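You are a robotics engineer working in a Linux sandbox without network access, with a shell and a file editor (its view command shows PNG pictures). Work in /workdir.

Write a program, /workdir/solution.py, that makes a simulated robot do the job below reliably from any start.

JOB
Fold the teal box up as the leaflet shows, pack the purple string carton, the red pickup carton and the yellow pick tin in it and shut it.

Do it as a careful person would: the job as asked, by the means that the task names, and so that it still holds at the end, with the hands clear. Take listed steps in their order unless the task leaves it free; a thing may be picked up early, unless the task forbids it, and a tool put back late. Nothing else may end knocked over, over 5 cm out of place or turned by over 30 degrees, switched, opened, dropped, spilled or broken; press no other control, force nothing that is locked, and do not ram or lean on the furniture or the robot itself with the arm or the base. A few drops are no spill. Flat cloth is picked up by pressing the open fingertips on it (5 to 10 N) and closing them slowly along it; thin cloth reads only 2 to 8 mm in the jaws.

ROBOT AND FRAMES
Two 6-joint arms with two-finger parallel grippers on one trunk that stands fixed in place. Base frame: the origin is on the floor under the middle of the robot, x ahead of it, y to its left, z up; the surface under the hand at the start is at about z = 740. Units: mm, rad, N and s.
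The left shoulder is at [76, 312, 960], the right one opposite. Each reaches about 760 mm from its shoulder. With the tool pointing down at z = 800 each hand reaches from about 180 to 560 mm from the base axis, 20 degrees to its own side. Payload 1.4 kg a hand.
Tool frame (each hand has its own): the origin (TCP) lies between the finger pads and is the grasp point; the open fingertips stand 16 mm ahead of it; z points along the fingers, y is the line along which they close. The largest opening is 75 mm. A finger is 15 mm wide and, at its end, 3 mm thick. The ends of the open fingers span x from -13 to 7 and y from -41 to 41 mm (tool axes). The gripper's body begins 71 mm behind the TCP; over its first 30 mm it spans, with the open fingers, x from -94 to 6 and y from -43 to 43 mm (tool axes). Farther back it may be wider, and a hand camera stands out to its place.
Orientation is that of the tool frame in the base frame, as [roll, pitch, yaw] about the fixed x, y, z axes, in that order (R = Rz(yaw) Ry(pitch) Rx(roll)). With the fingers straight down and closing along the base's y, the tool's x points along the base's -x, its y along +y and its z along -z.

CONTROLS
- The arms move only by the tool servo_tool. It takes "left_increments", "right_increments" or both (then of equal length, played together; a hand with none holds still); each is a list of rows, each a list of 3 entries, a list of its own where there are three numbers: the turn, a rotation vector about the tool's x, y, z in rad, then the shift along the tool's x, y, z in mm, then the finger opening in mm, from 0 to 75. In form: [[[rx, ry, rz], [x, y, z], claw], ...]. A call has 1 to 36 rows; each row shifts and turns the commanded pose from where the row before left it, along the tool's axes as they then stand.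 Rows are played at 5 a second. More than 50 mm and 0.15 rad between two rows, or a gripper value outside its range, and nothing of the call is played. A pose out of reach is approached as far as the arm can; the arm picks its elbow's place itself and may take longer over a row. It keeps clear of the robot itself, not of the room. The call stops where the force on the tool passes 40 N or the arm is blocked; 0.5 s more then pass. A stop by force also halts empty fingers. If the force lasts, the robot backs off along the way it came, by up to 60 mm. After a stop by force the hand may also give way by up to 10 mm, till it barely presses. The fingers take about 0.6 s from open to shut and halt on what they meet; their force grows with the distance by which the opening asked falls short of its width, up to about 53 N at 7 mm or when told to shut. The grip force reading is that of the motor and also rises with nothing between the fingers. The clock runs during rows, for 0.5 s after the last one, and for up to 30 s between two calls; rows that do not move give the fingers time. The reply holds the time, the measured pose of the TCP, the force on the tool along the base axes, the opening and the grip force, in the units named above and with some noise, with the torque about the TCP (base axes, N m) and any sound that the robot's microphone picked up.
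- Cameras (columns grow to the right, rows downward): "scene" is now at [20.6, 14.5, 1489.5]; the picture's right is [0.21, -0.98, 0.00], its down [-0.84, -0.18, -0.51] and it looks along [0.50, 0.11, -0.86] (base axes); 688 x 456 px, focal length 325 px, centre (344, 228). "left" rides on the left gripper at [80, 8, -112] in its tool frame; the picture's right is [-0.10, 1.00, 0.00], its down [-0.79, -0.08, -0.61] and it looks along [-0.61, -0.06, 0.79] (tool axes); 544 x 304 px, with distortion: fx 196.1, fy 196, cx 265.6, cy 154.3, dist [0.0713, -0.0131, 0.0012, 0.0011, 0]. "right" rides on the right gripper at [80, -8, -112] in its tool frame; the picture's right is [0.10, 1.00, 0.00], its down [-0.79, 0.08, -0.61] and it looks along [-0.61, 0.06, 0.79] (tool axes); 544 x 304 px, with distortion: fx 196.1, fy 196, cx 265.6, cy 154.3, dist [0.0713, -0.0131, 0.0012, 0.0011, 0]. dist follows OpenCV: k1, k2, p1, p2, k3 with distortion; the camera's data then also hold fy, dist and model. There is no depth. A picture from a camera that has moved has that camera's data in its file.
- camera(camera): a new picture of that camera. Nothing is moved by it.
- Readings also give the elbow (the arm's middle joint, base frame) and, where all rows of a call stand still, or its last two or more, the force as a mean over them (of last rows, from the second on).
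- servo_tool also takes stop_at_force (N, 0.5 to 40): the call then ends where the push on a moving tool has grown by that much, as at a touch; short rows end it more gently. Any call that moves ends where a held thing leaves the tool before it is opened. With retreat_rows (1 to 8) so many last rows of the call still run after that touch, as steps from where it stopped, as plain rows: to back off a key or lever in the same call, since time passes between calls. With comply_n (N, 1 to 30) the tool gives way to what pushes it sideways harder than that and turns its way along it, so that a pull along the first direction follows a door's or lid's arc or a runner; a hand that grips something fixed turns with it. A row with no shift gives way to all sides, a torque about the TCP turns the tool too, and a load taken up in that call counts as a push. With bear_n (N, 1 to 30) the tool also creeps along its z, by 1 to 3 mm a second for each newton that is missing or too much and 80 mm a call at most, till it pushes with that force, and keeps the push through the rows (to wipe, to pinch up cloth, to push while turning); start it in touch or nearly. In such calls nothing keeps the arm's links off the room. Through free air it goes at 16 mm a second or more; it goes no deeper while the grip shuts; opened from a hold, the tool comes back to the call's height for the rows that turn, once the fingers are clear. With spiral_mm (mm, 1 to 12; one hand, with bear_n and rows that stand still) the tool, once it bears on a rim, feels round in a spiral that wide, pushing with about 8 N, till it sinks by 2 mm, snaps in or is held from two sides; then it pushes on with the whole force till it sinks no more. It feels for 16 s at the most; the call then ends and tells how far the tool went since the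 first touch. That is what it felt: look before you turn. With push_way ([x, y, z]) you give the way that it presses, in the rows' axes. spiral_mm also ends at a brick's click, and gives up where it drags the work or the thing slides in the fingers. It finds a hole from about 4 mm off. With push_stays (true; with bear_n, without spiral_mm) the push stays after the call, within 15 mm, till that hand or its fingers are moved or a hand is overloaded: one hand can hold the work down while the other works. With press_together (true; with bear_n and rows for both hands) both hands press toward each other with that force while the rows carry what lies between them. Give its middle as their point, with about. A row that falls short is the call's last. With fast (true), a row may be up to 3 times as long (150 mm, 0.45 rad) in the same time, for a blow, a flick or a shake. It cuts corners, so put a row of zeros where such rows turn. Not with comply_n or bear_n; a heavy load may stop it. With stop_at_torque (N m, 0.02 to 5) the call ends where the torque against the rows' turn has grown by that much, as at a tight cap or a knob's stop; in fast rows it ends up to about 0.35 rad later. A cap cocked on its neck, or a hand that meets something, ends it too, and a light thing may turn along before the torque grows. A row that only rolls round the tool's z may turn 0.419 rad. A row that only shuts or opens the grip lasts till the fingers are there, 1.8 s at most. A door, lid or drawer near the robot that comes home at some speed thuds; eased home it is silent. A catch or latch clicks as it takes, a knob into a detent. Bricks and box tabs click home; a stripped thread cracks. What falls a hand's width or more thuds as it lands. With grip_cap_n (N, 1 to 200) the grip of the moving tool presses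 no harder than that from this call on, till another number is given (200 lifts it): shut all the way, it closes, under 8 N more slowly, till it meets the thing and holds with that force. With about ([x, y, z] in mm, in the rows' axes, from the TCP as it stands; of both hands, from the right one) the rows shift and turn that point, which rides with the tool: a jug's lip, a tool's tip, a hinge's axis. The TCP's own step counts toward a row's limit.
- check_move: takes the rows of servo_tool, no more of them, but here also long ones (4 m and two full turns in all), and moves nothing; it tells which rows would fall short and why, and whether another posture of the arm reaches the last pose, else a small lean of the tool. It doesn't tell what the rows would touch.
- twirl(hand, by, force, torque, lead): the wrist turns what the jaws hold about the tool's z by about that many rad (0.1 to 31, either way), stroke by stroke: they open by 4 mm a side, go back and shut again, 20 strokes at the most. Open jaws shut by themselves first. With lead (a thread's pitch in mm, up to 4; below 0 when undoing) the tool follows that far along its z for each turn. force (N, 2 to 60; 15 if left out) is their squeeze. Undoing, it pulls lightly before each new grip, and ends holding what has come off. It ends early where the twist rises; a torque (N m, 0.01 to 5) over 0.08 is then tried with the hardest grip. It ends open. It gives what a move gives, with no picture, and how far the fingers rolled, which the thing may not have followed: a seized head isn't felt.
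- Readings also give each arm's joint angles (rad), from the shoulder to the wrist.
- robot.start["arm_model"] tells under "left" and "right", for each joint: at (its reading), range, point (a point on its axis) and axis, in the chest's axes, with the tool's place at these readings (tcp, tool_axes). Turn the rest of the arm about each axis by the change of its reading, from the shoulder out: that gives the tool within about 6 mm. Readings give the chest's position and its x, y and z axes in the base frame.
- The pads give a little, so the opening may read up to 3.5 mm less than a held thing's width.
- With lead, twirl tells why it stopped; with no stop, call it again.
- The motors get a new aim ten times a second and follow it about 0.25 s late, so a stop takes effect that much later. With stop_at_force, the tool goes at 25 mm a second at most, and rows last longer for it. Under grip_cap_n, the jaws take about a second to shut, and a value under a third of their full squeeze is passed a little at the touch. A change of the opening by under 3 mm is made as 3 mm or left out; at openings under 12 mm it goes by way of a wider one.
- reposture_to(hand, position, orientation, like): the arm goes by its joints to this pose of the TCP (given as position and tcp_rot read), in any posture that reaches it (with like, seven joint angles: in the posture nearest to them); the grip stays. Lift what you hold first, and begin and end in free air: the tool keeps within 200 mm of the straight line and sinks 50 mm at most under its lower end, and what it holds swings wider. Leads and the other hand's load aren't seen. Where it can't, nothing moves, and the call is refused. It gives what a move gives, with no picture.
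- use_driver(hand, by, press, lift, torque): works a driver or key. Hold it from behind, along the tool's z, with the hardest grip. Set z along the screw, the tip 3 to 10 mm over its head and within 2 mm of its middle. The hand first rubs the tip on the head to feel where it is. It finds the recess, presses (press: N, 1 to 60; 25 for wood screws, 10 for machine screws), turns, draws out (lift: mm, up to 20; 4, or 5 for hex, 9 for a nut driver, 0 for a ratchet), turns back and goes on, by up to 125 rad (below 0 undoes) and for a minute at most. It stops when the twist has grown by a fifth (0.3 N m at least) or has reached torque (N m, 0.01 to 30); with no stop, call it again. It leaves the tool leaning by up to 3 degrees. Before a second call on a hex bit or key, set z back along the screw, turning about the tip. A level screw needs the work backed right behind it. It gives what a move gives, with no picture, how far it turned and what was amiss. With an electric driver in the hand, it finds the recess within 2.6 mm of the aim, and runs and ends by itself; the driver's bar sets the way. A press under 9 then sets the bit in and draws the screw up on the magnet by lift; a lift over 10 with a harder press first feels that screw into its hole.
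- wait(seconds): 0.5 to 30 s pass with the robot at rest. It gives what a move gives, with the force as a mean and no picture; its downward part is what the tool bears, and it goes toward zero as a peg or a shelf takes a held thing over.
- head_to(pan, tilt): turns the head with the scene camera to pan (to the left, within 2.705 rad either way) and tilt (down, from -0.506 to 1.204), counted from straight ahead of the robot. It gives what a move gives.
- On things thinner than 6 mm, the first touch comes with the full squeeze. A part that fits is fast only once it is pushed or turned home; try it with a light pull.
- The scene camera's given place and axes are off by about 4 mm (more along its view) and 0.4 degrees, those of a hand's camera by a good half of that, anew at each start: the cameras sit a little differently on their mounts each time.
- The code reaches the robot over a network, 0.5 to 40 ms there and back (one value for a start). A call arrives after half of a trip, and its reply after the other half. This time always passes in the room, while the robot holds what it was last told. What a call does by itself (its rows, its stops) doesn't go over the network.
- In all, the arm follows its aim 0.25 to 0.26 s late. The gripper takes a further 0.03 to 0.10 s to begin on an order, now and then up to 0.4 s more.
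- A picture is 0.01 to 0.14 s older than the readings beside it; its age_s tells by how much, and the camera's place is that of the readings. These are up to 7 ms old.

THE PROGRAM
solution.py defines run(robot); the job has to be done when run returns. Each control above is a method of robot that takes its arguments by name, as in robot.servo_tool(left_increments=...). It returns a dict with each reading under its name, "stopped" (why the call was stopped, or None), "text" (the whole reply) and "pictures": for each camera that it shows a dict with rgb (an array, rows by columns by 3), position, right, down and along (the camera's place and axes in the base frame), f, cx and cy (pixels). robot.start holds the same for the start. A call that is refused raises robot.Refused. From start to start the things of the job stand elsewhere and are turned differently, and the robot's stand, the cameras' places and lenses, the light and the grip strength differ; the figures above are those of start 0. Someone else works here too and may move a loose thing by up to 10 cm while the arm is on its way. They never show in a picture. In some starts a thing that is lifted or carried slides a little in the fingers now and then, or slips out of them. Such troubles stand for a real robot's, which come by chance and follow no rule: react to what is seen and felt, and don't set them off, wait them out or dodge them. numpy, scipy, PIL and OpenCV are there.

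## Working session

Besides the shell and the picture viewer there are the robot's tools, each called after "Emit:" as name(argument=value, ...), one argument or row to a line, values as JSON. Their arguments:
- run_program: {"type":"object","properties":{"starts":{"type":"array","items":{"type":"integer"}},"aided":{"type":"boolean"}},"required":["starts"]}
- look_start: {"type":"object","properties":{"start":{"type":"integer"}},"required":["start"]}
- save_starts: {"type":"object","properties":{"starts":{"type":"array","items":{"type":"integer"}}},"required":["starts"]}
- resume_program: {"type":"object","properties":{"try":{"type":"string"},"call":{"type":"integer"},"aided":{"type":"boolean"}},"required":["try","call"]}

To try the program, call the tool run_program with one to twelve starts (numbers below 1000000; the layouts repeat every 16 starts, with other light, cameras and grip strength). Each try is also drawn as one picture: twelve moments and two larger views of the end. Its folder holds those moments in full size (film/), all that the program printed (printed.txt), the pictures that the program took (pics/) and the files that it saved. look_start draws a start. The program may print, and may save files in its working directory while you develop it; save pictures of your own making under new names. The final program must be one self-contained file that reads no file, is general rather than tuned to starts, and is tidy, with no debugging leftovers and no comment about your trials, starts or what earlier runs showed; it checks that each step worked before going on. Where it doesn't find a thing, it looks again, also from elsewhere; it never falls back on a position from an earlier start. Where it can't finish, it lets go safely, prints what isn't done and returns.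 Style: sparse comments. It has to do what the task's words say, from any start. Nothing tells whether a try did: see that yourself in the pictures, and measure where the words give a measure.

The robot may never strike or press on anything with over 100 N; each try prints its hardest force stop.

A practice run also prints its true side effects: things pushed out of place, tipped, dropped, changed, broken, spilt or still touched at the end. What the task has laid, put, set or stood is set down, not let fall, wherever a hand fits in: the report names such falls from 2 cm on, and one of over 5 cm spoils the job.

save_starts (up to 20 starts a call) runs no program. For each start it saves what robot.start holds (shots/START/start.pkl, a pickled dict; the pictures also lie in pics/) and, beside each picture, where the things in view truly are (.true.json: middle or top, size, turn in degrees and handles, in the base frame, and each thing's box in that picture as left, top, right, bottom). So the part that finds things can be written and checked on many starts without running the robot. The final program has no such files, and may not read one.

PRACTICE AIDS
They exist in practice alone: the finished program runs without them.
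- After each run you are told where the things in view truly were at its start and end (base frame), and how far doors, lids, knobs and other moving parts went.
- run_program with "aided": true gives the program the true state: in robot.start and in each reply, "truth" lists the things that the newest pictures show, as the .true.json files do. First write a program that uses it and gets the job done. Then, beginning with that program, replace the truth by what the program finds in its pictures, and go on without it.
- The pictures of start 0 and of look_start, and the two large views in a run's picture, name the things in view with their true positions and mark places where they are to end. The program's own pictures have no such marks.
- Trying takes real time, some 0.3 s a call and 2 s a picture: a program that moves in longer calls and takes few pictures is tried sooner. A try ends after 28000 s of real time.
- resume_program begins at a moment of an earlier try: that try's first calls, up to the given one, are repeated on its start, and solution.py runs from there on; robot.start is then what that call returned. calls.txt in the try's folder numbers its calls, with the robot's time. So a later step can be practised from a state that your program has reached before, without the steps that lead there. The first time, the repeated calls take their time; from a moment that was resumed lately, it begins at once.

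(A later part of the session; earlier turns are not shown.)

```bash
cd /workdir; grep -E "DROP|EXAMINE|CHECK|choose lay_ready|SETBACK" runs/081_start33/log.txt runs/081_start39/log.txt runs/081_start40/log.txt -h | sed -E 's/ +/ /g; s/choose lay_ready worth/w/; s/room/r/' | awk '/^ w /{printf "%s |", $0; next} {print substr($0,1,130)}' | head -70
```

```text
 DROP pur [ 51. -8.9 -20.5]
 EXAMINE #69 pur [ 46.5 -11.9 13.5] yaw -177 tilt 6 pitch -0 T [ 47.7 -11.9 13. ] yaw 3 tilt 0
 w -0.06 r 0.00 | w 0.18 r 0.20 | EXAMINE #73 pur [ 45.4 -11.4 11.2] yaw 4 tilt 0 pitch 0 T [ 47.5 -12. 13. ] yaw 3 tilt 0
 w 0.12 r 0.20 | w 0.20 r 0.20 | DROP pur [-35.1 57.7 -28.6]
 EXAMINE #80 pur [ 1.8 42.2 14.1] yaw -180 tilt 4 pitch 3 T [ 4.6 41.9 13. ] yaw -0 tilt 0
 w -0.05 r 0.20 | w 0.19 r 0.20 | EXAMINE #84 pur [ 2.2 42. 13.5] yaw 0 tilt 4 pitch -3 T [ 4.8 41.2 13. ] yaw -0 tilt 0
 w -0.05 r 0.20 | w 0.19 r 0.20 | EXAMINE #88 pur [ 2.3 42.1 13.4] yaw -0 tilt 4 pitch -2 T [ 4.8 41.4 13. ] yaw -0 tilt 0
 w -0.05 r 0.20 | w 0.18 r 0.20 | SETBACK Setback('the purple string carton is not in the jaws') ['pack', 'pack', 'lay_ready', 'transfer', 'require'] T[[378. -96. 
 EXAMINE #93 pur [ 3.5 52.8 15.7] yaw 179 tilt 5 pitch 4 T [ 6.7 52.2 13. ] yaw -0 tilt 0
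 w -0.10 r 0.20 | w 0.19 r 0.20 | EXAMINE #97 pur [ 3.4 52.1 16.7] yaw 180 tilt 6 pitch 5 T [ 6.8 51. 13. ] yaw -1 tilt 0
 w -0.11 r 0.20 | w 0.19 r 0.20 | EXAMINE #101 pur [ 3.6 51.5 15.2] yaw -1 tilt 5 pitch -5 T [ 6.5 50.5 13. ] yaw -0 tilt 0
 w -0.09 r 0.20 | w 0.19 r 0.20 | EXAMINE #105 pur [ 2.9 51. 16.6] yaw -1 tilt 6 pitch -4 T [ 6.5 50.6 13. ] yaw -1 tilt 0
 w -0.15 r 0.20 | w 0.19 r 0.20 | EXAMINE #109 pur [ 0.8 49.8 20.8] yaw 2 tilt 19 pitch 2 T [ 5.9 50. 13. ] yaw -1 tilt 0
 w -0.05 r 0.20 | w 0.18 r 0.20 | SETBACK Setback('the purple string carton is not in the jaws') ['pack', 'pack', 'lay_ready', 'transfer', 'require'] T[[ 369. -141
 EXAMINE #114 pur [ 2.9 53.7 16.8] yaw -178 tilt 11 pitch -1 T [ 6.3 53.8 13. ] yaw -1 tilt 0
 w -0.16 r 0.20 | w 0.19 r 0.20 | EXAMINE #118 pur [ 2.7 53.6 17.3] yaw -178 tilt 13 pitch -1 T [ 6.5 53.1 13. ] yaw -0 tilt 0
 w -0.15 r 0.20 | w 0.19 r 0.20 | EXAMINE #122 pur [ 3.7 53.2 15.4] yaw -179 tilt 8 pitch 1 T [ 6.8 52.8 13. ] yaw 0 tilt 0
 w -0.13 r 0.20 | w 0.19 r 0.20 | EXAMINE #126 pur [-1.6 51.5 24.8] yaw -178 tilt 27 pitch -4 T [ 6.7 52.7 13. ] yaw 0 tilt 0
 w -0.27 r -0.05 | w 0.18 r 0.20 | EXAMINE #130 pur [-1. 50.9 24.5] yaw -178 tilt 24 pitch -4 T [ 6.7 52.3 13. ] yaw 0 tilt 0
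 w -0.20 r 0.04 | w 0.18 r 0.20 | EXAMINE #134 pur [ 0. 49.8 23. ] yaw -178 tilt 22 pitch -3 T [ 6.4 50.9 13. ] yaw 0 tilt 0
 w -0.13 r 0.11 | w 0.15 r 0.17 | SETBACK Setback('the purple string carton is not in the jaws') ['pack', 'pack', 'lay_ready', 'transfer', 'require'] T[[ 366. -173
 EXAMINE #139 pur [ 5.2 53.6 14.3] yaw 2 tilt 8 pitch 0 T [ 8.1 53.3 13. ] yaw 0 tilt 0
 w -0.13 r 0.20 | w 0.19 r 0.20 | EXAMINE #143 pur [ 2.4 51.4 17.9] yaw 3 tilt 11 pitch 3 T [ 7.1 51.1 13. ] yaw 1 tilt 0
 w -0.16 r 0.20 | w 0.18 r 0.20 | EXAMINE #147 pur [ 2.4 51.2 17.6] yaw 3 tilt 11 pitch 2 T [ 7.4 50.8 13. ] yaw 2 tilt 0
 w -0.15 r 0.20 | w 0.18 r 0.20 | EXAMINE #151 pur [ 2.2 49.3 16.4] yaw -177 tilt 10 pitch -2 T [ 6.5 48.7 13. ] yaw 1 tilt 0
 w -0.13 r 0.20 | w 0.17 r 0.20 | SETBACK Setback('the purple string carton is not in the jaws') ['pack', 'pack', 'lay_ready', 'transfer', 'require'] T[[ 365. -205
 EXAMINE #156 pur [ 3.3 52.7 13.7] yaw 3 tilt 5 pitch 1 T [ 5.9 52.8 13. ] yaw 0 tilt 0
 w -0.17 r 0.20 | w 0.18 r 0.20 | EXAMINE #160 pur [ 3.3 51.9 14.4] yaw 3 tilt 6 pitch 1 T [ 5.9 52.2 13. ] yaw 1 tilt 0
 w -0.20 r 0.20 | w 0.17 r 0.20 | EXAMINE #164 pur [ 2.7 50.7 15. ] yaw 2 tilt 7 pitch 1 T [ 5.9 51.1 13. ] yaw 1 tilt 0
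 w -0.17 r 0.20 | w 0.17 r 0.20 | EXAMINE #168 pur [ 2.3 49.8 15.2] yaw 3 tilt 7 pitch 2 T [ 4.9 50. 13. ] yaw 2 tilt 0
 w -0.24 r 0.12 | w 0.11 r 0.20 | EXAMINE #172 pur [-1.5 49. 24. ] yaw -177 tilt 23 pitch -4 T [ 5.8 49.7 13. ] yaw 1 tilt 0
 w -0.93 r -0.87 | w 0.16 r 0.20 | EXAMINE #176 pur [ 1.8 48.7 15.7] yaw 3 tilt 7 pitch 3 T [ 6.1 49. 13. ] yaw 2 tilt 0
 w -0.52 r -0.36 | w 0.11 r 0.20 | EXAMINE #180 pur [ 1.5 48.2 15.7] yaw 3 tilt 7 pitch 3 T [ 5.6 48.5 13. ] yaw 2 tilt 0
 w -0.51 r -0.43 | w 0.11 r 0.20 | SETBACK Setback('the purple string carton cannot be laid ready') ['pack', 'pack', 'lay_ready'] T[[ 365. -313. 741.] -16 tilt 0] f
 SETBACK Setback('the far wing springs back too far') ['fold_wing', 'require'] T[[ 435. -127. 742.] -55 tilt 0] fs=89 ns=89 ffe=90
 DROP pur [ 49.4 8.6 -20.5]
 EXAMINE #74 pur [45.3 6. 11.9] yaw 147 tilt 1 pitch 1 T [34.6 14.1 13. ] yaw -33 tilt 0
 w 0.12 r 0.20 | w 0.19 r 0.20 | DROP pur [-3.7 75.5 16.8]
 EXAMINE #81 pur [-6. 65.3 37.2] yaw -4 tilt 83 pitch -11 T [-14. 70.9 30. ] yaw -2 tilt 90
 w -0.14 r 0.20 | w 0.19 r 0.20 | EXAMINE #85 pur [-5.3 25.1 11.2] yaw -2 tilt 1 pitch -1 T [-14.9 33.3 13. ] yaw -2 tilt 180
 w 0.02 r 0.20 | w 0.19 r 0.20 | CHECK pur True [ 0.9 -51.1 179.6] T [-10. -41.4 13. ] yaw -1 tilt 180
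 DROP red [ 13.3 65. -11.5]
 EXAMINE #95 red [-12.4 54.3 19.7] yaw 177 tilt 13 pitch 13 T [-22.3 61.5 16. ] yaw -5 tilt 0
 w -0.11 r 0.20 | w 0.19 r 0.20 | EXAMINE #99 red [-12.4 54.2 18.4] yaw -5 tilt 10 pitch -9 T [-22.1 61.7 16. ] yaw -5 tilt 0
 w -0.11 r 0.20 | w 0.18 r 0.20 | SETBACK Setback('the red pickup carton is not to be seen') ['pack', 'drop', 'lay_ready', 'examine', 'examine', 'require'] T[[ 415
 SETBACK Setback('the red pickup carton is not to be seen') ['pack', 'pack', 'lay_ready', 'examine', 'examine', 'require'] T[[ 415
 EXAMINE #113 red [-12.8 53.9 19.1] yaw 174 tilt 7 pitch 7 T [-22.1 61. 16. ] yaw -5 tilt 0
 w -0.11 r 0.20 | w 0.18 r 0.20 | EXAMINE #117 red [-12.2 52.9 19.1] yaw 175 tilt 8 pitch 8 T [-22. 58.8 16. ] yaw -6 tilt 0
 w -0.13 r 0.20 | w 0.17 r 0.20 | EXAMINE #121 red [-10.8 52.5 17.7] yaw -5 tilt 6 pitch -6 T [-21.9 56.4 16. ] yaw -5 tilt 0
 w -0.13 r 0.20 | w 0.17 r 0.20 | EXAMINE #125 red [-11.5 52.9 17.9] yaw 174 tilt 6 pitch 6 T [-22.5 56.2 16. ] yaw -4 tilt 0
 w -0.15 r 0.18 | w 0.17 r 0.20 | EXAMINE #129 red [-10.3 49.9 17.8] yaw 175 tilt 5 pitch 5 T [-21.5 52.9 16. ] yaw -5 tilt 0
 w -0.21 r 0.20 | w 0.17 r 0.20 | EXAMINE #133 red [-9.9 48.6 17.8] yaw 176 tilt 5 pitch 5 T [-21.4 52.4 16. ] yaw -5 tilt 0
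 w -0.21 r 0.20 | w 0.20 r 0.20 | SETBACK Setback('the red pickup carton is not in the jaws') ['pack', 'pack', 'lay_ready', 'transfer', 'require'] T[[ 440. -217. 7
 EXAMINE #138 red [-10.1 52. 17. ] yaw 176 tilt 5 pitch 5 T [-20.9 55.7 16. ] yaw -3 tilt 0
 w -0.17 r 0.20 | w 0.16 r 0.20 | EXAMINE #142 red [-9.7 49.7 20.7] yaw 177 tilt 10 pitch 10 T [-20.5 52.9 16. ] yaw -4 tilt 0
 w -0.17 r 0.20 | w 0.16 r 0.20 | EXAMINE #146 red [-8.7 49. 19.4] yaw -3 tilt 9 pitch -9 T [-20.1 52.8 16. ] yaw -3 tilt 0
 w -0.20 r 0.20 | w 0.16 r 0.20 | EXAMINE #150 red [-8.7 48.7 21.1] yaw 177 tilt 10 pitch 10 T [-19.7 52.1 16. ] yaw -3 tilt 0
 w -0.16 r 0.20 | w 0.16 r 0.20 | EXAMINE #154 red [-8.2 47.9 20.3] yaw 177 tilt 9 pitch 9 T [-19.7 51.3 16. ] yaw -3 tilt 0
 w -0.19 r 0.20 | w 0.16 r 0.20 | EXAMINE #158 red [-7.6 48.8 19.2] yaw 177 tilt 8 pitch 8 T [-18.9 52.1 16. ] yaw -3 tilt 0
 w -0.21 r 0.20 | w 0.17 r 0.20 | SETBACK Setback('the red pickup carton is not in the jaws') ['pack', 'pack', 'lay_ready', 'transfer', 'require'] T[[ 453. -248. 7
 EXAMINE #163 red [-7.9 48.8 20.9] yaw -2 tilt 10 pitch -10 T [-19.3 52.6 16. ] yaw -3 tilt 0
 w -0.17 r 0.20 | w 0.16 r 0.20 | EXAMINE #167 red [-7.3 46.9 19.2] yaw 178 tilt 7 pitch 7 T [-19.2 50. 16. ] yaw -3 tilt 0
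 w -0.18 r 0.19 | w 0.16 r 0.20 | EXAMINE #171 red [-6.9 46.1 19.7] yaw 179 tilt 9 pitch 9 T [-18.3 50.2 16. ] yaw -3 tilt 0
 w -0.17 r 0.17 | w 0.16 r 0.20 | EXAMINE #175 red [-6.6 46.8 18.7] yaw 178 tilt 7 pitch 7 T [-18.8 49.9 16. ] yaw -3 tilt 0
 w -0.19 r 0.17 | w 0.16 r 0.20 | EXAMINE #179 red [-6.2 46. 19.7] yaw -2 tilt 8 pitch -8 T [-18.2 50.8 16. ] yaw -3 tilt 0
 w -0.19 r 0.16 | w 0.16 r 0.20 | EXAMINE #183 red [-6.2 46.4 19.4] yaw 178 tilt 8 pitch 8 T [-18. 50. 16.] yaw -3 tilt 0
 w -0.20 r 0.16 | w 0.15 r 0.17 | SETBACK Setback('the red pickup carton is not in the jaws') ['pack', 'pack', 'lay_ready', 'transfer', 'require'] T[[ 456. -249. 7
 SETBACK Setback('injected at 3') ['fold_front_wall', 'bear'] T[[ 398. -234. 741.] -1 tilt 0] fs=86 ns=86 ffe=86 nfe=87 fbe=87 nbe
 DROP pur [-99.4 14.5 3.3]
 SETBACK Setback('the purple string carton is not to be seen') ['pack', 'drop', 'lay_ready', 'examine', 'examine', 'require'] T[[ 
```

```bash
cd /workdir; wc -l src/*.py; ls runs | tail -12
```

```text
   242 src/a.py
   303 src/b.py
   199 src/c.py
   215 src/d.py
  1002 src/e.py
  1961 total
080_start4
080_start5
080_start6
080_start8
081_start33
081_start36
081_start37
081_start39
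081_start40
081_start41
081_start42
081_start45
```

```bash
cd /workdir; sed -n 1,480p src/e.py
```

```text
# ---------------------------------------------------------------- poses at the box

def on_panel(box, panel, x, y, way, hand, opening=0, aside=0):
    """Fingertips at a point of a panel, in its plane, pointing the given way; hand tells on which side the camera is."""
    Q = box.frame(panel)[1] @ Rz(way) @ np.array([[0, 0, 1], [hand, 0, 0], [0, hand, 0]])
    return tip(box.point(x, y, CARD / 2 + aside, panel), Q, opening)


def on_side(box, side, angle, r, lean, opening=0, aside=0):
    s = 1 if side == 'far side' else -1
    return on_panel(box.but({side: angle}), side, s * (101.5 + r), -20, 90 + s * (90 - lean), s, opening, aside)


def on_wall(box, x, z, opening=0, up=0):
    """Astride the folded front wall, from above; the left hand's place is at x < 0, where it has to lean more."""
    return altered(tip(box.point(x, 88.2, z), box.B @ Ry(-32 if x < 0 else -21) @ DOWN, opening), up)


def from_front(box, elevation, lean=21):
    """The left hand's turn for jaws that close across the front wall; the steeper it is, the more it leans sideways."""
    return box.B @ Rx(elevation - 90) @ Ry(-np.interp(elevation, (45, 88), (0, lean))) @ DOWN


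def poke(box, panel, x, y, azimuth, elevation, off=1, opening=0):
    """Shut fingertips at the outer face of a panel."""
    Q = Rz(azimuth - 90) @ Rx(90 - elevation) @ DOWN if azimuth > 0 else Rz(azimuth + 90) @ Rx(elevation - 90) @ DOWN
    return tip(box.point(x, y, -off, panel), box.B @ Q, opening)


def cradle(box, lid, flap, back=26, r=22, slack=0):
    """One fingertip on the lid and the other on the flap, so far from the crease between them."""
    bent = box.but({'back wall': 90, 'lid': lid, 'flap': flap})
    on_lid, on_flap = bent.point(10, back - 317, -slack, 'lid'), bent.point(10, -317 - r, -slack, 'flap')
    _, y, z = (on_lid - on_flap) @ box.B
    return tip(on_flap, from_front(box, min(88, np.degrees(np.arctan2(-y, z)))), np.hypot(y, z), 1)


def on_lid(box, up=0, opening=56):
    """One fingertip on the shut lid and one on the front wall, which keeps the lid from sinking in."""
    return tip(box.point(10, 33, 58 + up), from_front(box, 88), opening, -1)


def backstop(box):
    return poke(box.but({'back wall': 90}), 'back wall', 10, -128, 75, 40)


def rolled(box, angle, x):
    return box.turned(box.point(x, 0, 0), rot(box.B[:, 1] * np.radians(angle)))


def roll_of(box):
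    return -np.degrees(np.arcsin(box.B[2, 0]))


# The flat blank turns about the centre of its friction as it slides.
CENTRE, GYRATION = (0, -73), 180
# Place and direction of pushes at its edge, and of a drag on that centre.
NUDGES = ([(s * x, y, -s, 0) for s in (1, -1) for x, y in ((153, 112), (155, -70), (142, -270))]
          + [(x, y, 0, -np.sign(y)) for x, y in ((126, 147.7), (-126, 147.7), (0, 203), (132, -147.7), (-132, -147.7))]
          + [(*CENTRE, 1, 0)])


def twist(nudge):
    x, y, u, v = nudge
    return V(u, v, np.degrees((x - CENTRE[0]) * v - (y - CENTRE[1]) * u) / GYRATION ** 2)


def nudged(box, nudge, length, n=5):
    u, v, turn = twist(nudge) * length / n
    way = [box]
    for _ in range(n):
        box = box.turned(box.point(*CENTRE), Rz(turn))
        box = box.but(o=box.o + box.B @ Rz(-turn / 2) @ V(u, v, 0))
        way.append(box)
    return way[1:]


def require(condition, otherwise):
    if not condition:
        raise Setback(otherwise)


class Job(Rig):
    def __init__(self, robot):
        super().__init__(robot)
        self.holding, self.skew, self.way_back = None, 0, None
        self.setbacks = self.setbacks_here = 0

    # ------------------------------------------------------------ getting ready

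    def survey(self):
        for arm in self.arms:
            self.park(arm)
        for pan in (-0.1, -0.5, 0.3):
            self.take(self.robot.head_to(pan=pan, tilt=1.05))
            view = self.view('scene')
            box = find_box(view, Box(np.zeros(3), np.eye(3)), range(-60, 61, 4))
            if trust([view], box) > 0.6:
                break
        else:
            raise Setback('the flat box is not to be seen')
        seen = fit([view], box.level(), spread_of(6, 6, 0.5, 1, 0))[0]
        self.box = seen.level()
        c, C = camera_pose(view.picture)
        view.pose = corrected(view.pose, seen, self.box)
        self.scene_error = C.T @ (view.pose[0] - c), C.T @ view.pose[1]
        self.near, self.leaflet = find_table(view, self.box)
        self.end = self.box.cloud()[:, 1].min()
        self.find_items(view)

    def calibrate(self, arm, count):
        """Learn the arm's errors from what its camera sees of the flat blank in varied postures."""
        box, known, rng = self.box, arm.sights, np.random.default_rng(self.setbacks + len(arm.sights))
        picture, rim, tried = self.robot.start['pictures'][arm.name], box.rim()[0][RIM_CUT], 0
        for _ in range(3000):
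            p = box.point(*rng.uniform((-100, -200, 80), (80, 140, 170)))
            pose = p, Rz(arm.azimuth(p)) @ Ry(rng.uniform(-40, 15)) @ Rx(rng.uniform(-30, 30)) @ Rz(rng.uniform(-100, 100)) @ DOWN, 0
            u = project(picture, (p + pose[1] @ arm.mount[0], pose[1] @ arm.mount[1]), rim)
            if ((u > 0) & (u < (544, 170))).all(1).mean() < 0.38 or self.room([{arm: [pose]}]) < ROOMY:
                continue
            self.travel(arm, pose, rest=3)
            view, tried = self.view(arm.name), tried + 1
            seen = sight(view, box)
            if seen:
                arm.learn(arm.sights + [(arm.posture_of(view.picture), *seen)])
            if len(arm.sights) == len(known) + count or tried == count + 4:
                break
        enough, sights, arm.sights = len(arm.sights) >= len(known) + count - 1, arm.sights, known
        self.park(arm)
        self.look()
        require(enough and np.linalg.norm((self.box.place - box.place) * (1, 1, 3)) < 4, 'the blank was not seen lying still')
        arm.sights = sights

    def lay_out(self):
        """Push the blank by its edges till its near side juts over the table's edge."""
        right, x = self.right, self.near + 124

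        def hold_room(box):
            return self.room(self.choose(self.hold_options(box))[1])

        def worth(y):
            box = self.box.placed(x, y, 0)
            room = min(self.box_room([box]), self.box_room([box.placed(x, y - 30, 0)]), hold_room(box))
            return min(room, 0.12) - 0.0008 * abs(y - self.box.o[1])
        for _ in range(12):
            goal = self.box.placed(x, max(self.box.o[1] + np.arange(-90, 91, 15), key=worth), 0)
            off = self.box.place - goal.place
            near = (abs(off + (3, 0, 0)) < (10, 16, 4.5)).all()
            if (abs(off) < (4, 8, 2)).all() or near and hold_room(self.box) > min(0.06, hold_room(goal) - 0.03):
                return
            way, (reach, press, push, end) = self.plan_nudge(goal)
            self.begin(reach)
            self.go(press, step=6)
            self.go(push, step=12)
            for _ in range(2):
                lag = (tip_of(end[right][0]) - tip_of(right.pose)) * (1, 1, 0)
                self.go({right: [(right.goal[0] + 0.9 * lag, *right.goal[1:])]})
            self.box = way[-1]
            self.go({right: [altered(right.pose, up=4), altered(right.pose, up=50)]}, rest=0)
            self.park(right)
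            self.look()
        raise Setback('the blank does not go where it is pushed')

    def plan_nudge(self, goal):
        """Split the blank's way to the goal into pushes, and plan the longest that the hand can make."""
        box, weights = self.box, V(1 / 3, 1 / 8, 1 / 1.5)
        turn = goal.place[2] - box.place[2]
        wanted = V(*((goal.point(*CENTRE) - box.point(*CENTRE)) @ box.B @ Rz(turn / 2))[:2], turn)
        for floor in (0.04, -0.03):
            nudges = list(NUDGES)
            while nudges:
                lengths = nnls(np.array([(*(twist(nudge) * weights), 0.015) for nudge in nudges]).T, V(*(wanted * weights), 0))[0]
                nudge, length = nudges.pop(lengths.argmax()), min(lengths.max(), 60)
                way = nudged(box, nudge, length)
                worth, plan = self.choose(self.nudge_options(nudge, way), floor=floor)
                gaps = np.array([(self.leaflet_gap(cloud), self.item_gap(cloud)) for cloud in (b.cloud() for b in [box] + way)])
                if plan and length > 3 and (gaps[1:] > np.minimum(0, gaps[0] - 2)).all():
                    return way, plan
        raise Setback('the blank cannot be pushed')

    def nudge_options(self, nudge, way):
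        right, (x, y, u, v) = self.right, nudge
        reach = [box.point(x - off * u, y - off * v)[0] - self.near for box, off in ((self.box, 14), (way[-1], 0))]
        if min(reach) < 8 and max(reach) > -10:
            return
        drag = (x, y) == CENTRE
        force = V(0, 0, -11 if drag else -2.5)
        for spin in ((90, -90) if u else (0,)):
            for lean in ((0, 15, 30, 40) if u <= 0 else (0, -15)):
                def pose(box, off=3, z=0):
                    Q = box.B @ Ry(-lean) @ Rz(spin) @ DOWN
                    p = box.point(x, y, z + CARD) if drag else box.point(x - off * u, y - off * v, z)
                    return tip(p - 7 * Q[:, 0] * bool(lean and v), Q)
                yield 0.001 * abs(lean - 10), [
                    {right: [pose(self.box, 12, 70), pose(self.box, 12, 12)]},
                    {right: [right.pushing(pose(self.box, 12), force)]},
                    {right: [right.pushing(pose(box), force) for box in [self.box] + way]}, {right: [pose(way[-1])]}]

    # ------------------------------------------------------------ holding and moving the box

    def hold_options(self, box):
        left, right = self.arms

        def under(y, z, opening=OPEN):
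            return tip(box.point(-10, y, z), box.B @ Rx(-40) @ DOWN, opening, 1)
        for yaw in (20, 50, 90, 105):
            for lean in ((0, 8) if yaw < 90 else (0, 10, 18, 26)):
                press = [tip(box.point(-145, -30, z), box.B @ Ry(lean) @ Rz(yaw) @ DOWN) for z in (45, 15, -3.5)]
                press[2] = right.pushing(press[2], V(0, 0, -3))
                yield 0.0005 * yaw + 0.002 * lean, [
                    {right: press[:2], left: [under(230, 110)]}, {right: press[2:]},
                    {left: [under(235, 50), under(212, 18), under(178, 2)]}, {right: press[1::-1]},
                    {left: [under(178 - 25 * t, 2, OPEN * (1 - t)) for t in shares(10)]}]

    def take_hold(self):
        """Tip the blank over the table's edge, so that the left hand gets a finger under the inner wall, and pinch that."""
        left, right = self.arms
        self.lay_out()
        reach, press, enter, release, pinch = self.choose(self.hold_options(self.box))[1]
        flat = self.box
        self.begin(reach)
        self.go(press, rest=2, step=2)
        for _ in range(4):
            self.box = max((flat.turned(V(self.near, 0, TABLE), Ry(-a)) for a in range(0, 36, 2)), key=partial(merit, [self.view('scene')]))
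            if roll_of(self.box) < -15:
                break
            self.go({right: [altered(right.goal, up=-3)]}, rest=2, step=2)
        tipped, self.box = roll_of(self.box) < -13, flat
        require(tipped, 'the blank does not tip')
        self.go(enter, rest=2, step=8)
        self.go({right: release[right][:1]}, rest=0, step=3)
        self.go(release, rest=0)
        self.go(pinch, rest=4)
        self.box = flat.placed(*flat.point(0, -28)[:2], flat.place[2]).but({'wall top': 11, 'inner wall': 30})
        self.park(right)
        self.check_grip(left)
        self.holding, self.skew = 'inner wall', 0
        self.look()

    def take_hold_again(self):
        """Pin the base, and pinch the inner wall where it stands bent up from the table."""
        left, right = self.arms
        self.expect({'inner wall': (0, 18, 40)})
        self.look()
        box = self.box
        pin = self.pin(box)
        self.begin({right: pin[:2]}, rest=0)
        self.go({right: pin[2:]}, step=8)
        self.begin({left: [tip(box.point(-10, y, z), box.B @ Rx(-55) @ DOWN, 40, 1) for y, z in ((235, 60), (215, 3), (180, 3))]}, step=10)
        self.go({left: [tip(box.point(-10, 173, 14), box.B @ Rx(-40) @ DOWN)]}, rest=4, step=4)
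        self.go({right: pin[1::-1]}, rest=0)
        self.box = box.but({'wall top': 11, 'inner wall': 30})
        self.park(right)
        self.check_grip(left)
        self.holding, self.skew = 'inner wall', 0
        self.look()

    def look_aloft(self):
        """Measure the lifted blank, and how far it has twisted in the left hand's jaws."""
        self.look(lifted=True)
        self.skew = np.degrees(np.arcsin(self.box.B[:, 2] @ self.left.pose[1][:, 0]))

    def pin(self, box):
        poses = [tip(box.point(22, -40, z), box.B @ Rx(15) @ DOWN) for z in (100, 10, CARD)]
        return poses[:2] + [self.right.pushing(poses[2], V(0, 0, -14))]

    def check_grip(self, arm, layers=1):
        require(0.9 < arm.width < 11 if layers == 1 else 6 < arm.width < 12.5, f'the {arm.name} hand has missed the card')

    def hold_blank(self, elevation=50):
        """The left hand's pose on the inner wall for any pose of the box, to carry it or to pin it."""
        if self.holding != 'inner wall' or self.left.width < 0.9:
            self.let_go(self.left)
            self.take_hold_again()
        x, y, z = (tip_of(self.left.pose) - self.box.o) @ self.box.B
        across = self.box.B.T @ self.left.pose[1][:, 0]
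        Q = Rz(np.degrees(np.arctan2(-across[1], -across[0]))) @ Ry(self.skew) @ Rx(elevation - 90) @ DOWN
        return lambda box, press=0: self.left.pushing(tip(box.point(x, y, np.clip(z, 16, 30)), box.B @ Q), V(0, 0, -press))

    def hold_wall(self, arm, x, z):
        """Take the box by its front wall; return the hand's pose for any pose of the box."""
        if arm is self.right or self.holding != ('front wall', x, z) or arm.width < 6:
            if arm is self.left and self.holding:
                self.let_go(arm)
            self.begin({arm: [on_wall(self.box, x, 78, 34), on_wall(self.box, x, z, 34)]})
            self.go({arm: [on_wall(self.box, x, z)]}, rest=3)
            self.check_grip(arm, 2)
            if arm is self.left:
                self.holding = 'front wall', x, z
        return lambda box, press=0: on_wall(box, x, z, up=-press)

    def let_go(self, arm):
        if arm is self.left:
            self.holding = None
        pose = altered(arm.pose, up=1, opening=min(OPEN, arm.width + 22))
        self.go({arm: [pose]}, rest=2, grip_cap_n=200)
        ways = [[{arm: [altered(pose, up, back)]}] for up, back in ((25, 85), (15, 60), (45, 45), (80, 0), (0, 55), (20, 15))]
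        self.go(self.choose((0.03 * k, way) for k, way in enumerate(ways))[1][0], rest=0)

    def box_room(self, way):
        """The leeway of a box that slides this way: from the items, the leaflet, the trunk and the table's edges."""
        end = way[-1].cloud()
        clear = min((self.item_gap(box.cloud()) - 4) / 100 / t for box, t in zip(way, shares(len(way))))
        return min(ROOMY, clear, self.leaflet_gap(end) / 100, trunk_gap(end) / 100,
                   (end[:, 0].mean() - self.near + 5) / 300, (way[-1].point(0, -150)[1] - self.end) / 300)

    def spot(self, home, options, arm, carry):
        """The place near home where the next step has the most room, or None if the box may stay."""
        def cost(place):
            return abs(place - home) @ (0.0008, 0.0005, 0.003)

        def worth(place, price, best):
            way, floor = self.box.slid(place), best + price
            room = self.box_room(way) if ROOMY > floor else floor
            if room > floor:
                room = min(room, self.room([{arm: [carry(box) for box in way[2:]]}], floor=floor))
            if room > floor:
                room = min(room, self.choose(options(way[-1]), {arm: carry(way[-1])} if arm is self.left else (), floor)[0])
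            return room - price if room > floor else -9.0
        here = self.box.place
        best, choice = worth(here, cost(here) - 0.04, -9.0), None
        for steps in (product(range(-80, 81, 20), range(-150, 61, 30), range(-30, 31, 10)), product((-10, 0, 10), (-15, 0, 15), (-5, 0, 5))):
            for place in sorted(np.array(list(steps)) + (home if choice is None else choice), key=cost):
                value = worth(place, cost(place), best)
                if value > best:
                    best, choice = value, place
        return choice

    def arrange(self, home, options, carry, arm=None):
        """Slide the box to a good place for the next step, pin it there, and plan that step."""
        arm = arm or self.left
        place = self.spot(V(*home), options, arm, carry)
        if place is not None:
            if arm is self.left:
                self.park(self.right)
            for lead in (0, 1):
                way = [self.box] + self.box.slid(place + lead * (place - self.box.place))
                self.go({arm: [carry(box) for box in way] + [carry(way[-1]), carry(way[-1], 6)]}, rest=2, step=14)
                self.box = self.box.placed(*place)
                self.look()
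                if np.linalg.norm((place - self.box.place) * (1, 1, 2)) < 7:
                    break
        elif self.holding:
            self.go({arm: [carry(self.box, 6)]})
        return self.choose(options(self.box), {arm: arm.pose} if arm is self.left else ())[1]

    def bend(self, plan, seconds, angles):
        """Pinch a panel with the right hand, hold it bent beyond its angle till the crease has set, and let it back."""
        reach, pinch, fold, leave = plan
        self.begin(reach)
        self.expect({crease: (low, self.box.angles[crease], high) for crease, (low, _, high) in angles.items()})
        self.go(pinch, rest=3)
        self.check_grip(self.right)
        self.expect(angles)
        self.go(fold, rest=2)
        self.wait(seconds)
        self.check_grip(self.right)
        self.go(leave, rest=2)
        self.look('right', faith=12)

    # ------------------------------------------------------------ sides and ears

    def side_options(self, side, carry, flat):
        """Roll the blank about its other edge or the table's, so that the right hand can get round this side."""
        far = side == 'far side'
        for roll in ((-38, -44) if far else (15, 20)):
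            box = rolled(flat, roll, max(self.near - flat.o[0], -142) if far else 150)
            for cost, plan in self.pinch_options(side, carry, box):
                yield cost + 0.005 * (abs(roll) - (38 if far else 15)), [{self.left: [carry(box, 1)]}] + plan

    def pinch_options(self, side, carry, box):
        s, right = 1 if side == 'far side' else -1, self.right
        edge = box.point(155 * s, 0, panel=side)
        for bend in ((28, 34, 40) if s > 0 else (34, 40, 46)):
            below = 53.5 * sin(bend - box.angles[side]) + 12
            wide = min(OPEN, below + 22)
            for lean in (25, 35, 15):
                def pose(t):
                    return on_side(box, side, bend, 17, lean, wide * t, (wide / 2 - below) * t)

                def above(back, steeper):
                    p, Q, opening = altered(pose(1), back=back)
                    turn = rot(box.B[:, 1] * np.radians(-s * steeper))
                    return edge + turn @ (p - edge), turn @ Q, opening
                yield 0.006 * (bend - (28 if s > 0 else 34)) + 0.002 * abs(lean - 27), [
                    {right: [above(65, 20), above(40, 15), above(20, 6), pose(1)]}, {right: [pose(1 - t) for t in shares(5)]},
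                    self.lowering(side, carry, box.but({side: bend}), 20, lean),
                    *self.first_fold(side, self.lowered(side, box), 20, lean)]

    def lowered(self, side, box):
        return box.placed(max(box.o[0] + (25 if side == 'far side' else -15), self.near + 25), *box.place[1:])

    def lowering(self, side, carry, box, r, lean):
        flat = self.lowered(side, box)
        way = [box.but((), *blend((box.o, box.B, 0), (flat.o, flat.B, 0), t)[:2]) for t in shares(6)]
        angles = box.angles[side] + (90 - box.angles[side]) * shares(6)
        return {self.left: [carry(b, 2) for b in way], self.right: [on_side(b, side, a, r, lean) for b, a in zip(way, angles)]}

    def first_fold(self, side, box, r, lean):
        return [{self.right: [altered(on_side(box, side, a, r, lean), up=-6) for a in (95, 105, 115, 126)]},
                {self.right: [on_side(box, side, a, r, lean) for a in (115, 100, 85)] + [on_side(box, side, 80, d, lean, 60) for d in (r, 90)]}]

    def raise_side(self, side):
        left, right = self.arms
        if self.box.angles[side] > 52:
            return
        carry = self.hold_blank()
        home = V(365 if side == 'far side' else 425, -165, 0)
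        place = self.spot(home, partial(self.side_options, side, carry), left, carry)
        way = [self.box] + self.box.slid(self.box.place if place is None else place)
        roll = self.choose(self.side_options(side, carry, way[-1]))[1][0][left][0]
        self.park(right)
        self.go({left: [carry(box) for box in way] + [roll]}, rest=2, step=12)
        held = carry(way[-1], 1)
        self.box = way[-1].but(o=roll[0] + roll[1] @ held[1].T @ (way[-1].o - held[0]), B=roll[1] @ held[1].T @ way[-1].B)
        self.look_aloft()
        reach, pinch = self.choose(self.pinch_options(side, self.hold_blank(), self.box), {left: left.pose})[1][:2]
        self.begin(reach)
        self.expect({side: (0, 32, 50)})
        self.go(pinch, rest=4)
        self.check_grip(right)
        self.look_aloft()
        o, B = self.box.frame(side)
        r, lean = abs((tip_of(right.pose) - o) @ B[:, 0]) - 101.5, np.degrees(np.arcsin(right.goal[1][:, 2] @ B[:, 1]))
        self.go(self.lowering(side, self.hold_blank(), self.box, r, lean), rest=2)
        self.box = self.lowered(side, self.box)
        self.expect({side: (30, 68, 95)})
        fold, leave = self.first_fold(side, self.box, r, lean)
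        self.go(fold, rest=5)
        self.go(leave, rest=2)
        self.look('right')
        require(self.box.angles[side] > 52, f'the {side} has not come up')

    def overbend_options(self, side, box):
        right = self.right
        for top in (150, 146):
            for lean in ((15, 25, 5) if side == 'far side' else (35, 25, 42)):
                def pose(angle, opening=0, r=14):
                    return on_side(box, side, angle, r, lean, opening)
                yield 0.02 * (150 - top) + 0.001 * abs(lean - (15 if side == 'far side' else 35)), [
                    {right: [pose(80, 54, 90), pose(80, 54)]}, {right: [pose(80)]},
                    {right: [altered(pose(a), up=-6) for a in np.linspace(85, top, 8)]},
                    {right: [pose(a) for a in (140, 125, 110, 100, 90)] + [pose(90, 50), pose(90, 50, 95)]}]

    def set_side(self, side):
        plan = self.arrange((390, -185, 0) if side == 'far side' else (365, -165, 0), partial(self.overbend_options, side), self.hold_blank())
        ears = {side.replace('side', ear): (-27, -14, 3) for ear in ('front ear', 'back ear')}
        self.bend(plan, 10, {side: (55, 87, 100), **ears})
        require(self.box.angles[side] > 81, f'the {side} springs back too far')

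    def ear_options(self, ear, box):
        right, side = self.right, ear.split()[0] + ' side'
        s, end = 1 if 'far' in ear else -1, 1 if 'front' in ear else -1
        start = max(box.angles[ear], 12)
        # At the far ears the sloping edge of the finger faces the side wall, so it has to keep off the crease.
        for r in (41, 37, 33):
            for lean in ((-14, -7, 0) if s > 0 else (0, 10, -10)):
                def pose(angle, opening=0, back=0):
                    bent = box.but({side: 87, ear: angle})
                    return altered(on_panel(bent, ear, 142 if s > 0 else -138, end * (88.2 + r), 90 + s * (90 - end * lean), -end, opening), back=back)
                shift = pose(box.angles[ear])[0] - pose(start)[0]
                yield 0.006 * (41 - r) + 0.002 * abs(lean + 14 * (s > 0)), [
                    {right: [(p + shift, Q, w) for p, Q, w in (pose(start, 55, 45), pose(start, 55))]}, {right: [pose(start)]},
                    {right: [pose(a) for a in np.linspace(start, 150, 10)[1:]]},
                    {right: [pose(a) for a in (135, 120, 105, 90)] + [pose(90, 40), pose(90, 40, 45)]}]

    def fold_ear(self, ear):
        if self.box.angles[ear] < 70:
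            carry = self.hold_blank(33 if ear == 'far front ear' else 50)
            self.bend(self.arrange((392, -230, 0), partial(self.ear_options, ear), carry), 5, {ear: (-20, 85, 105)})
            require(self.box.angles[ear] >= 70, f'the {ear} is not folded in')

    # ------------------------------------------------------------ front wall

    def front_wall_options(self, box):
        for lean in (21, 29):
            hand = partial(from_front, box, lean=lean)
            yield 0.005 * (lean - 21), self.front_wall_plan(box, hand) + self.seating_plan(box, hand)
```

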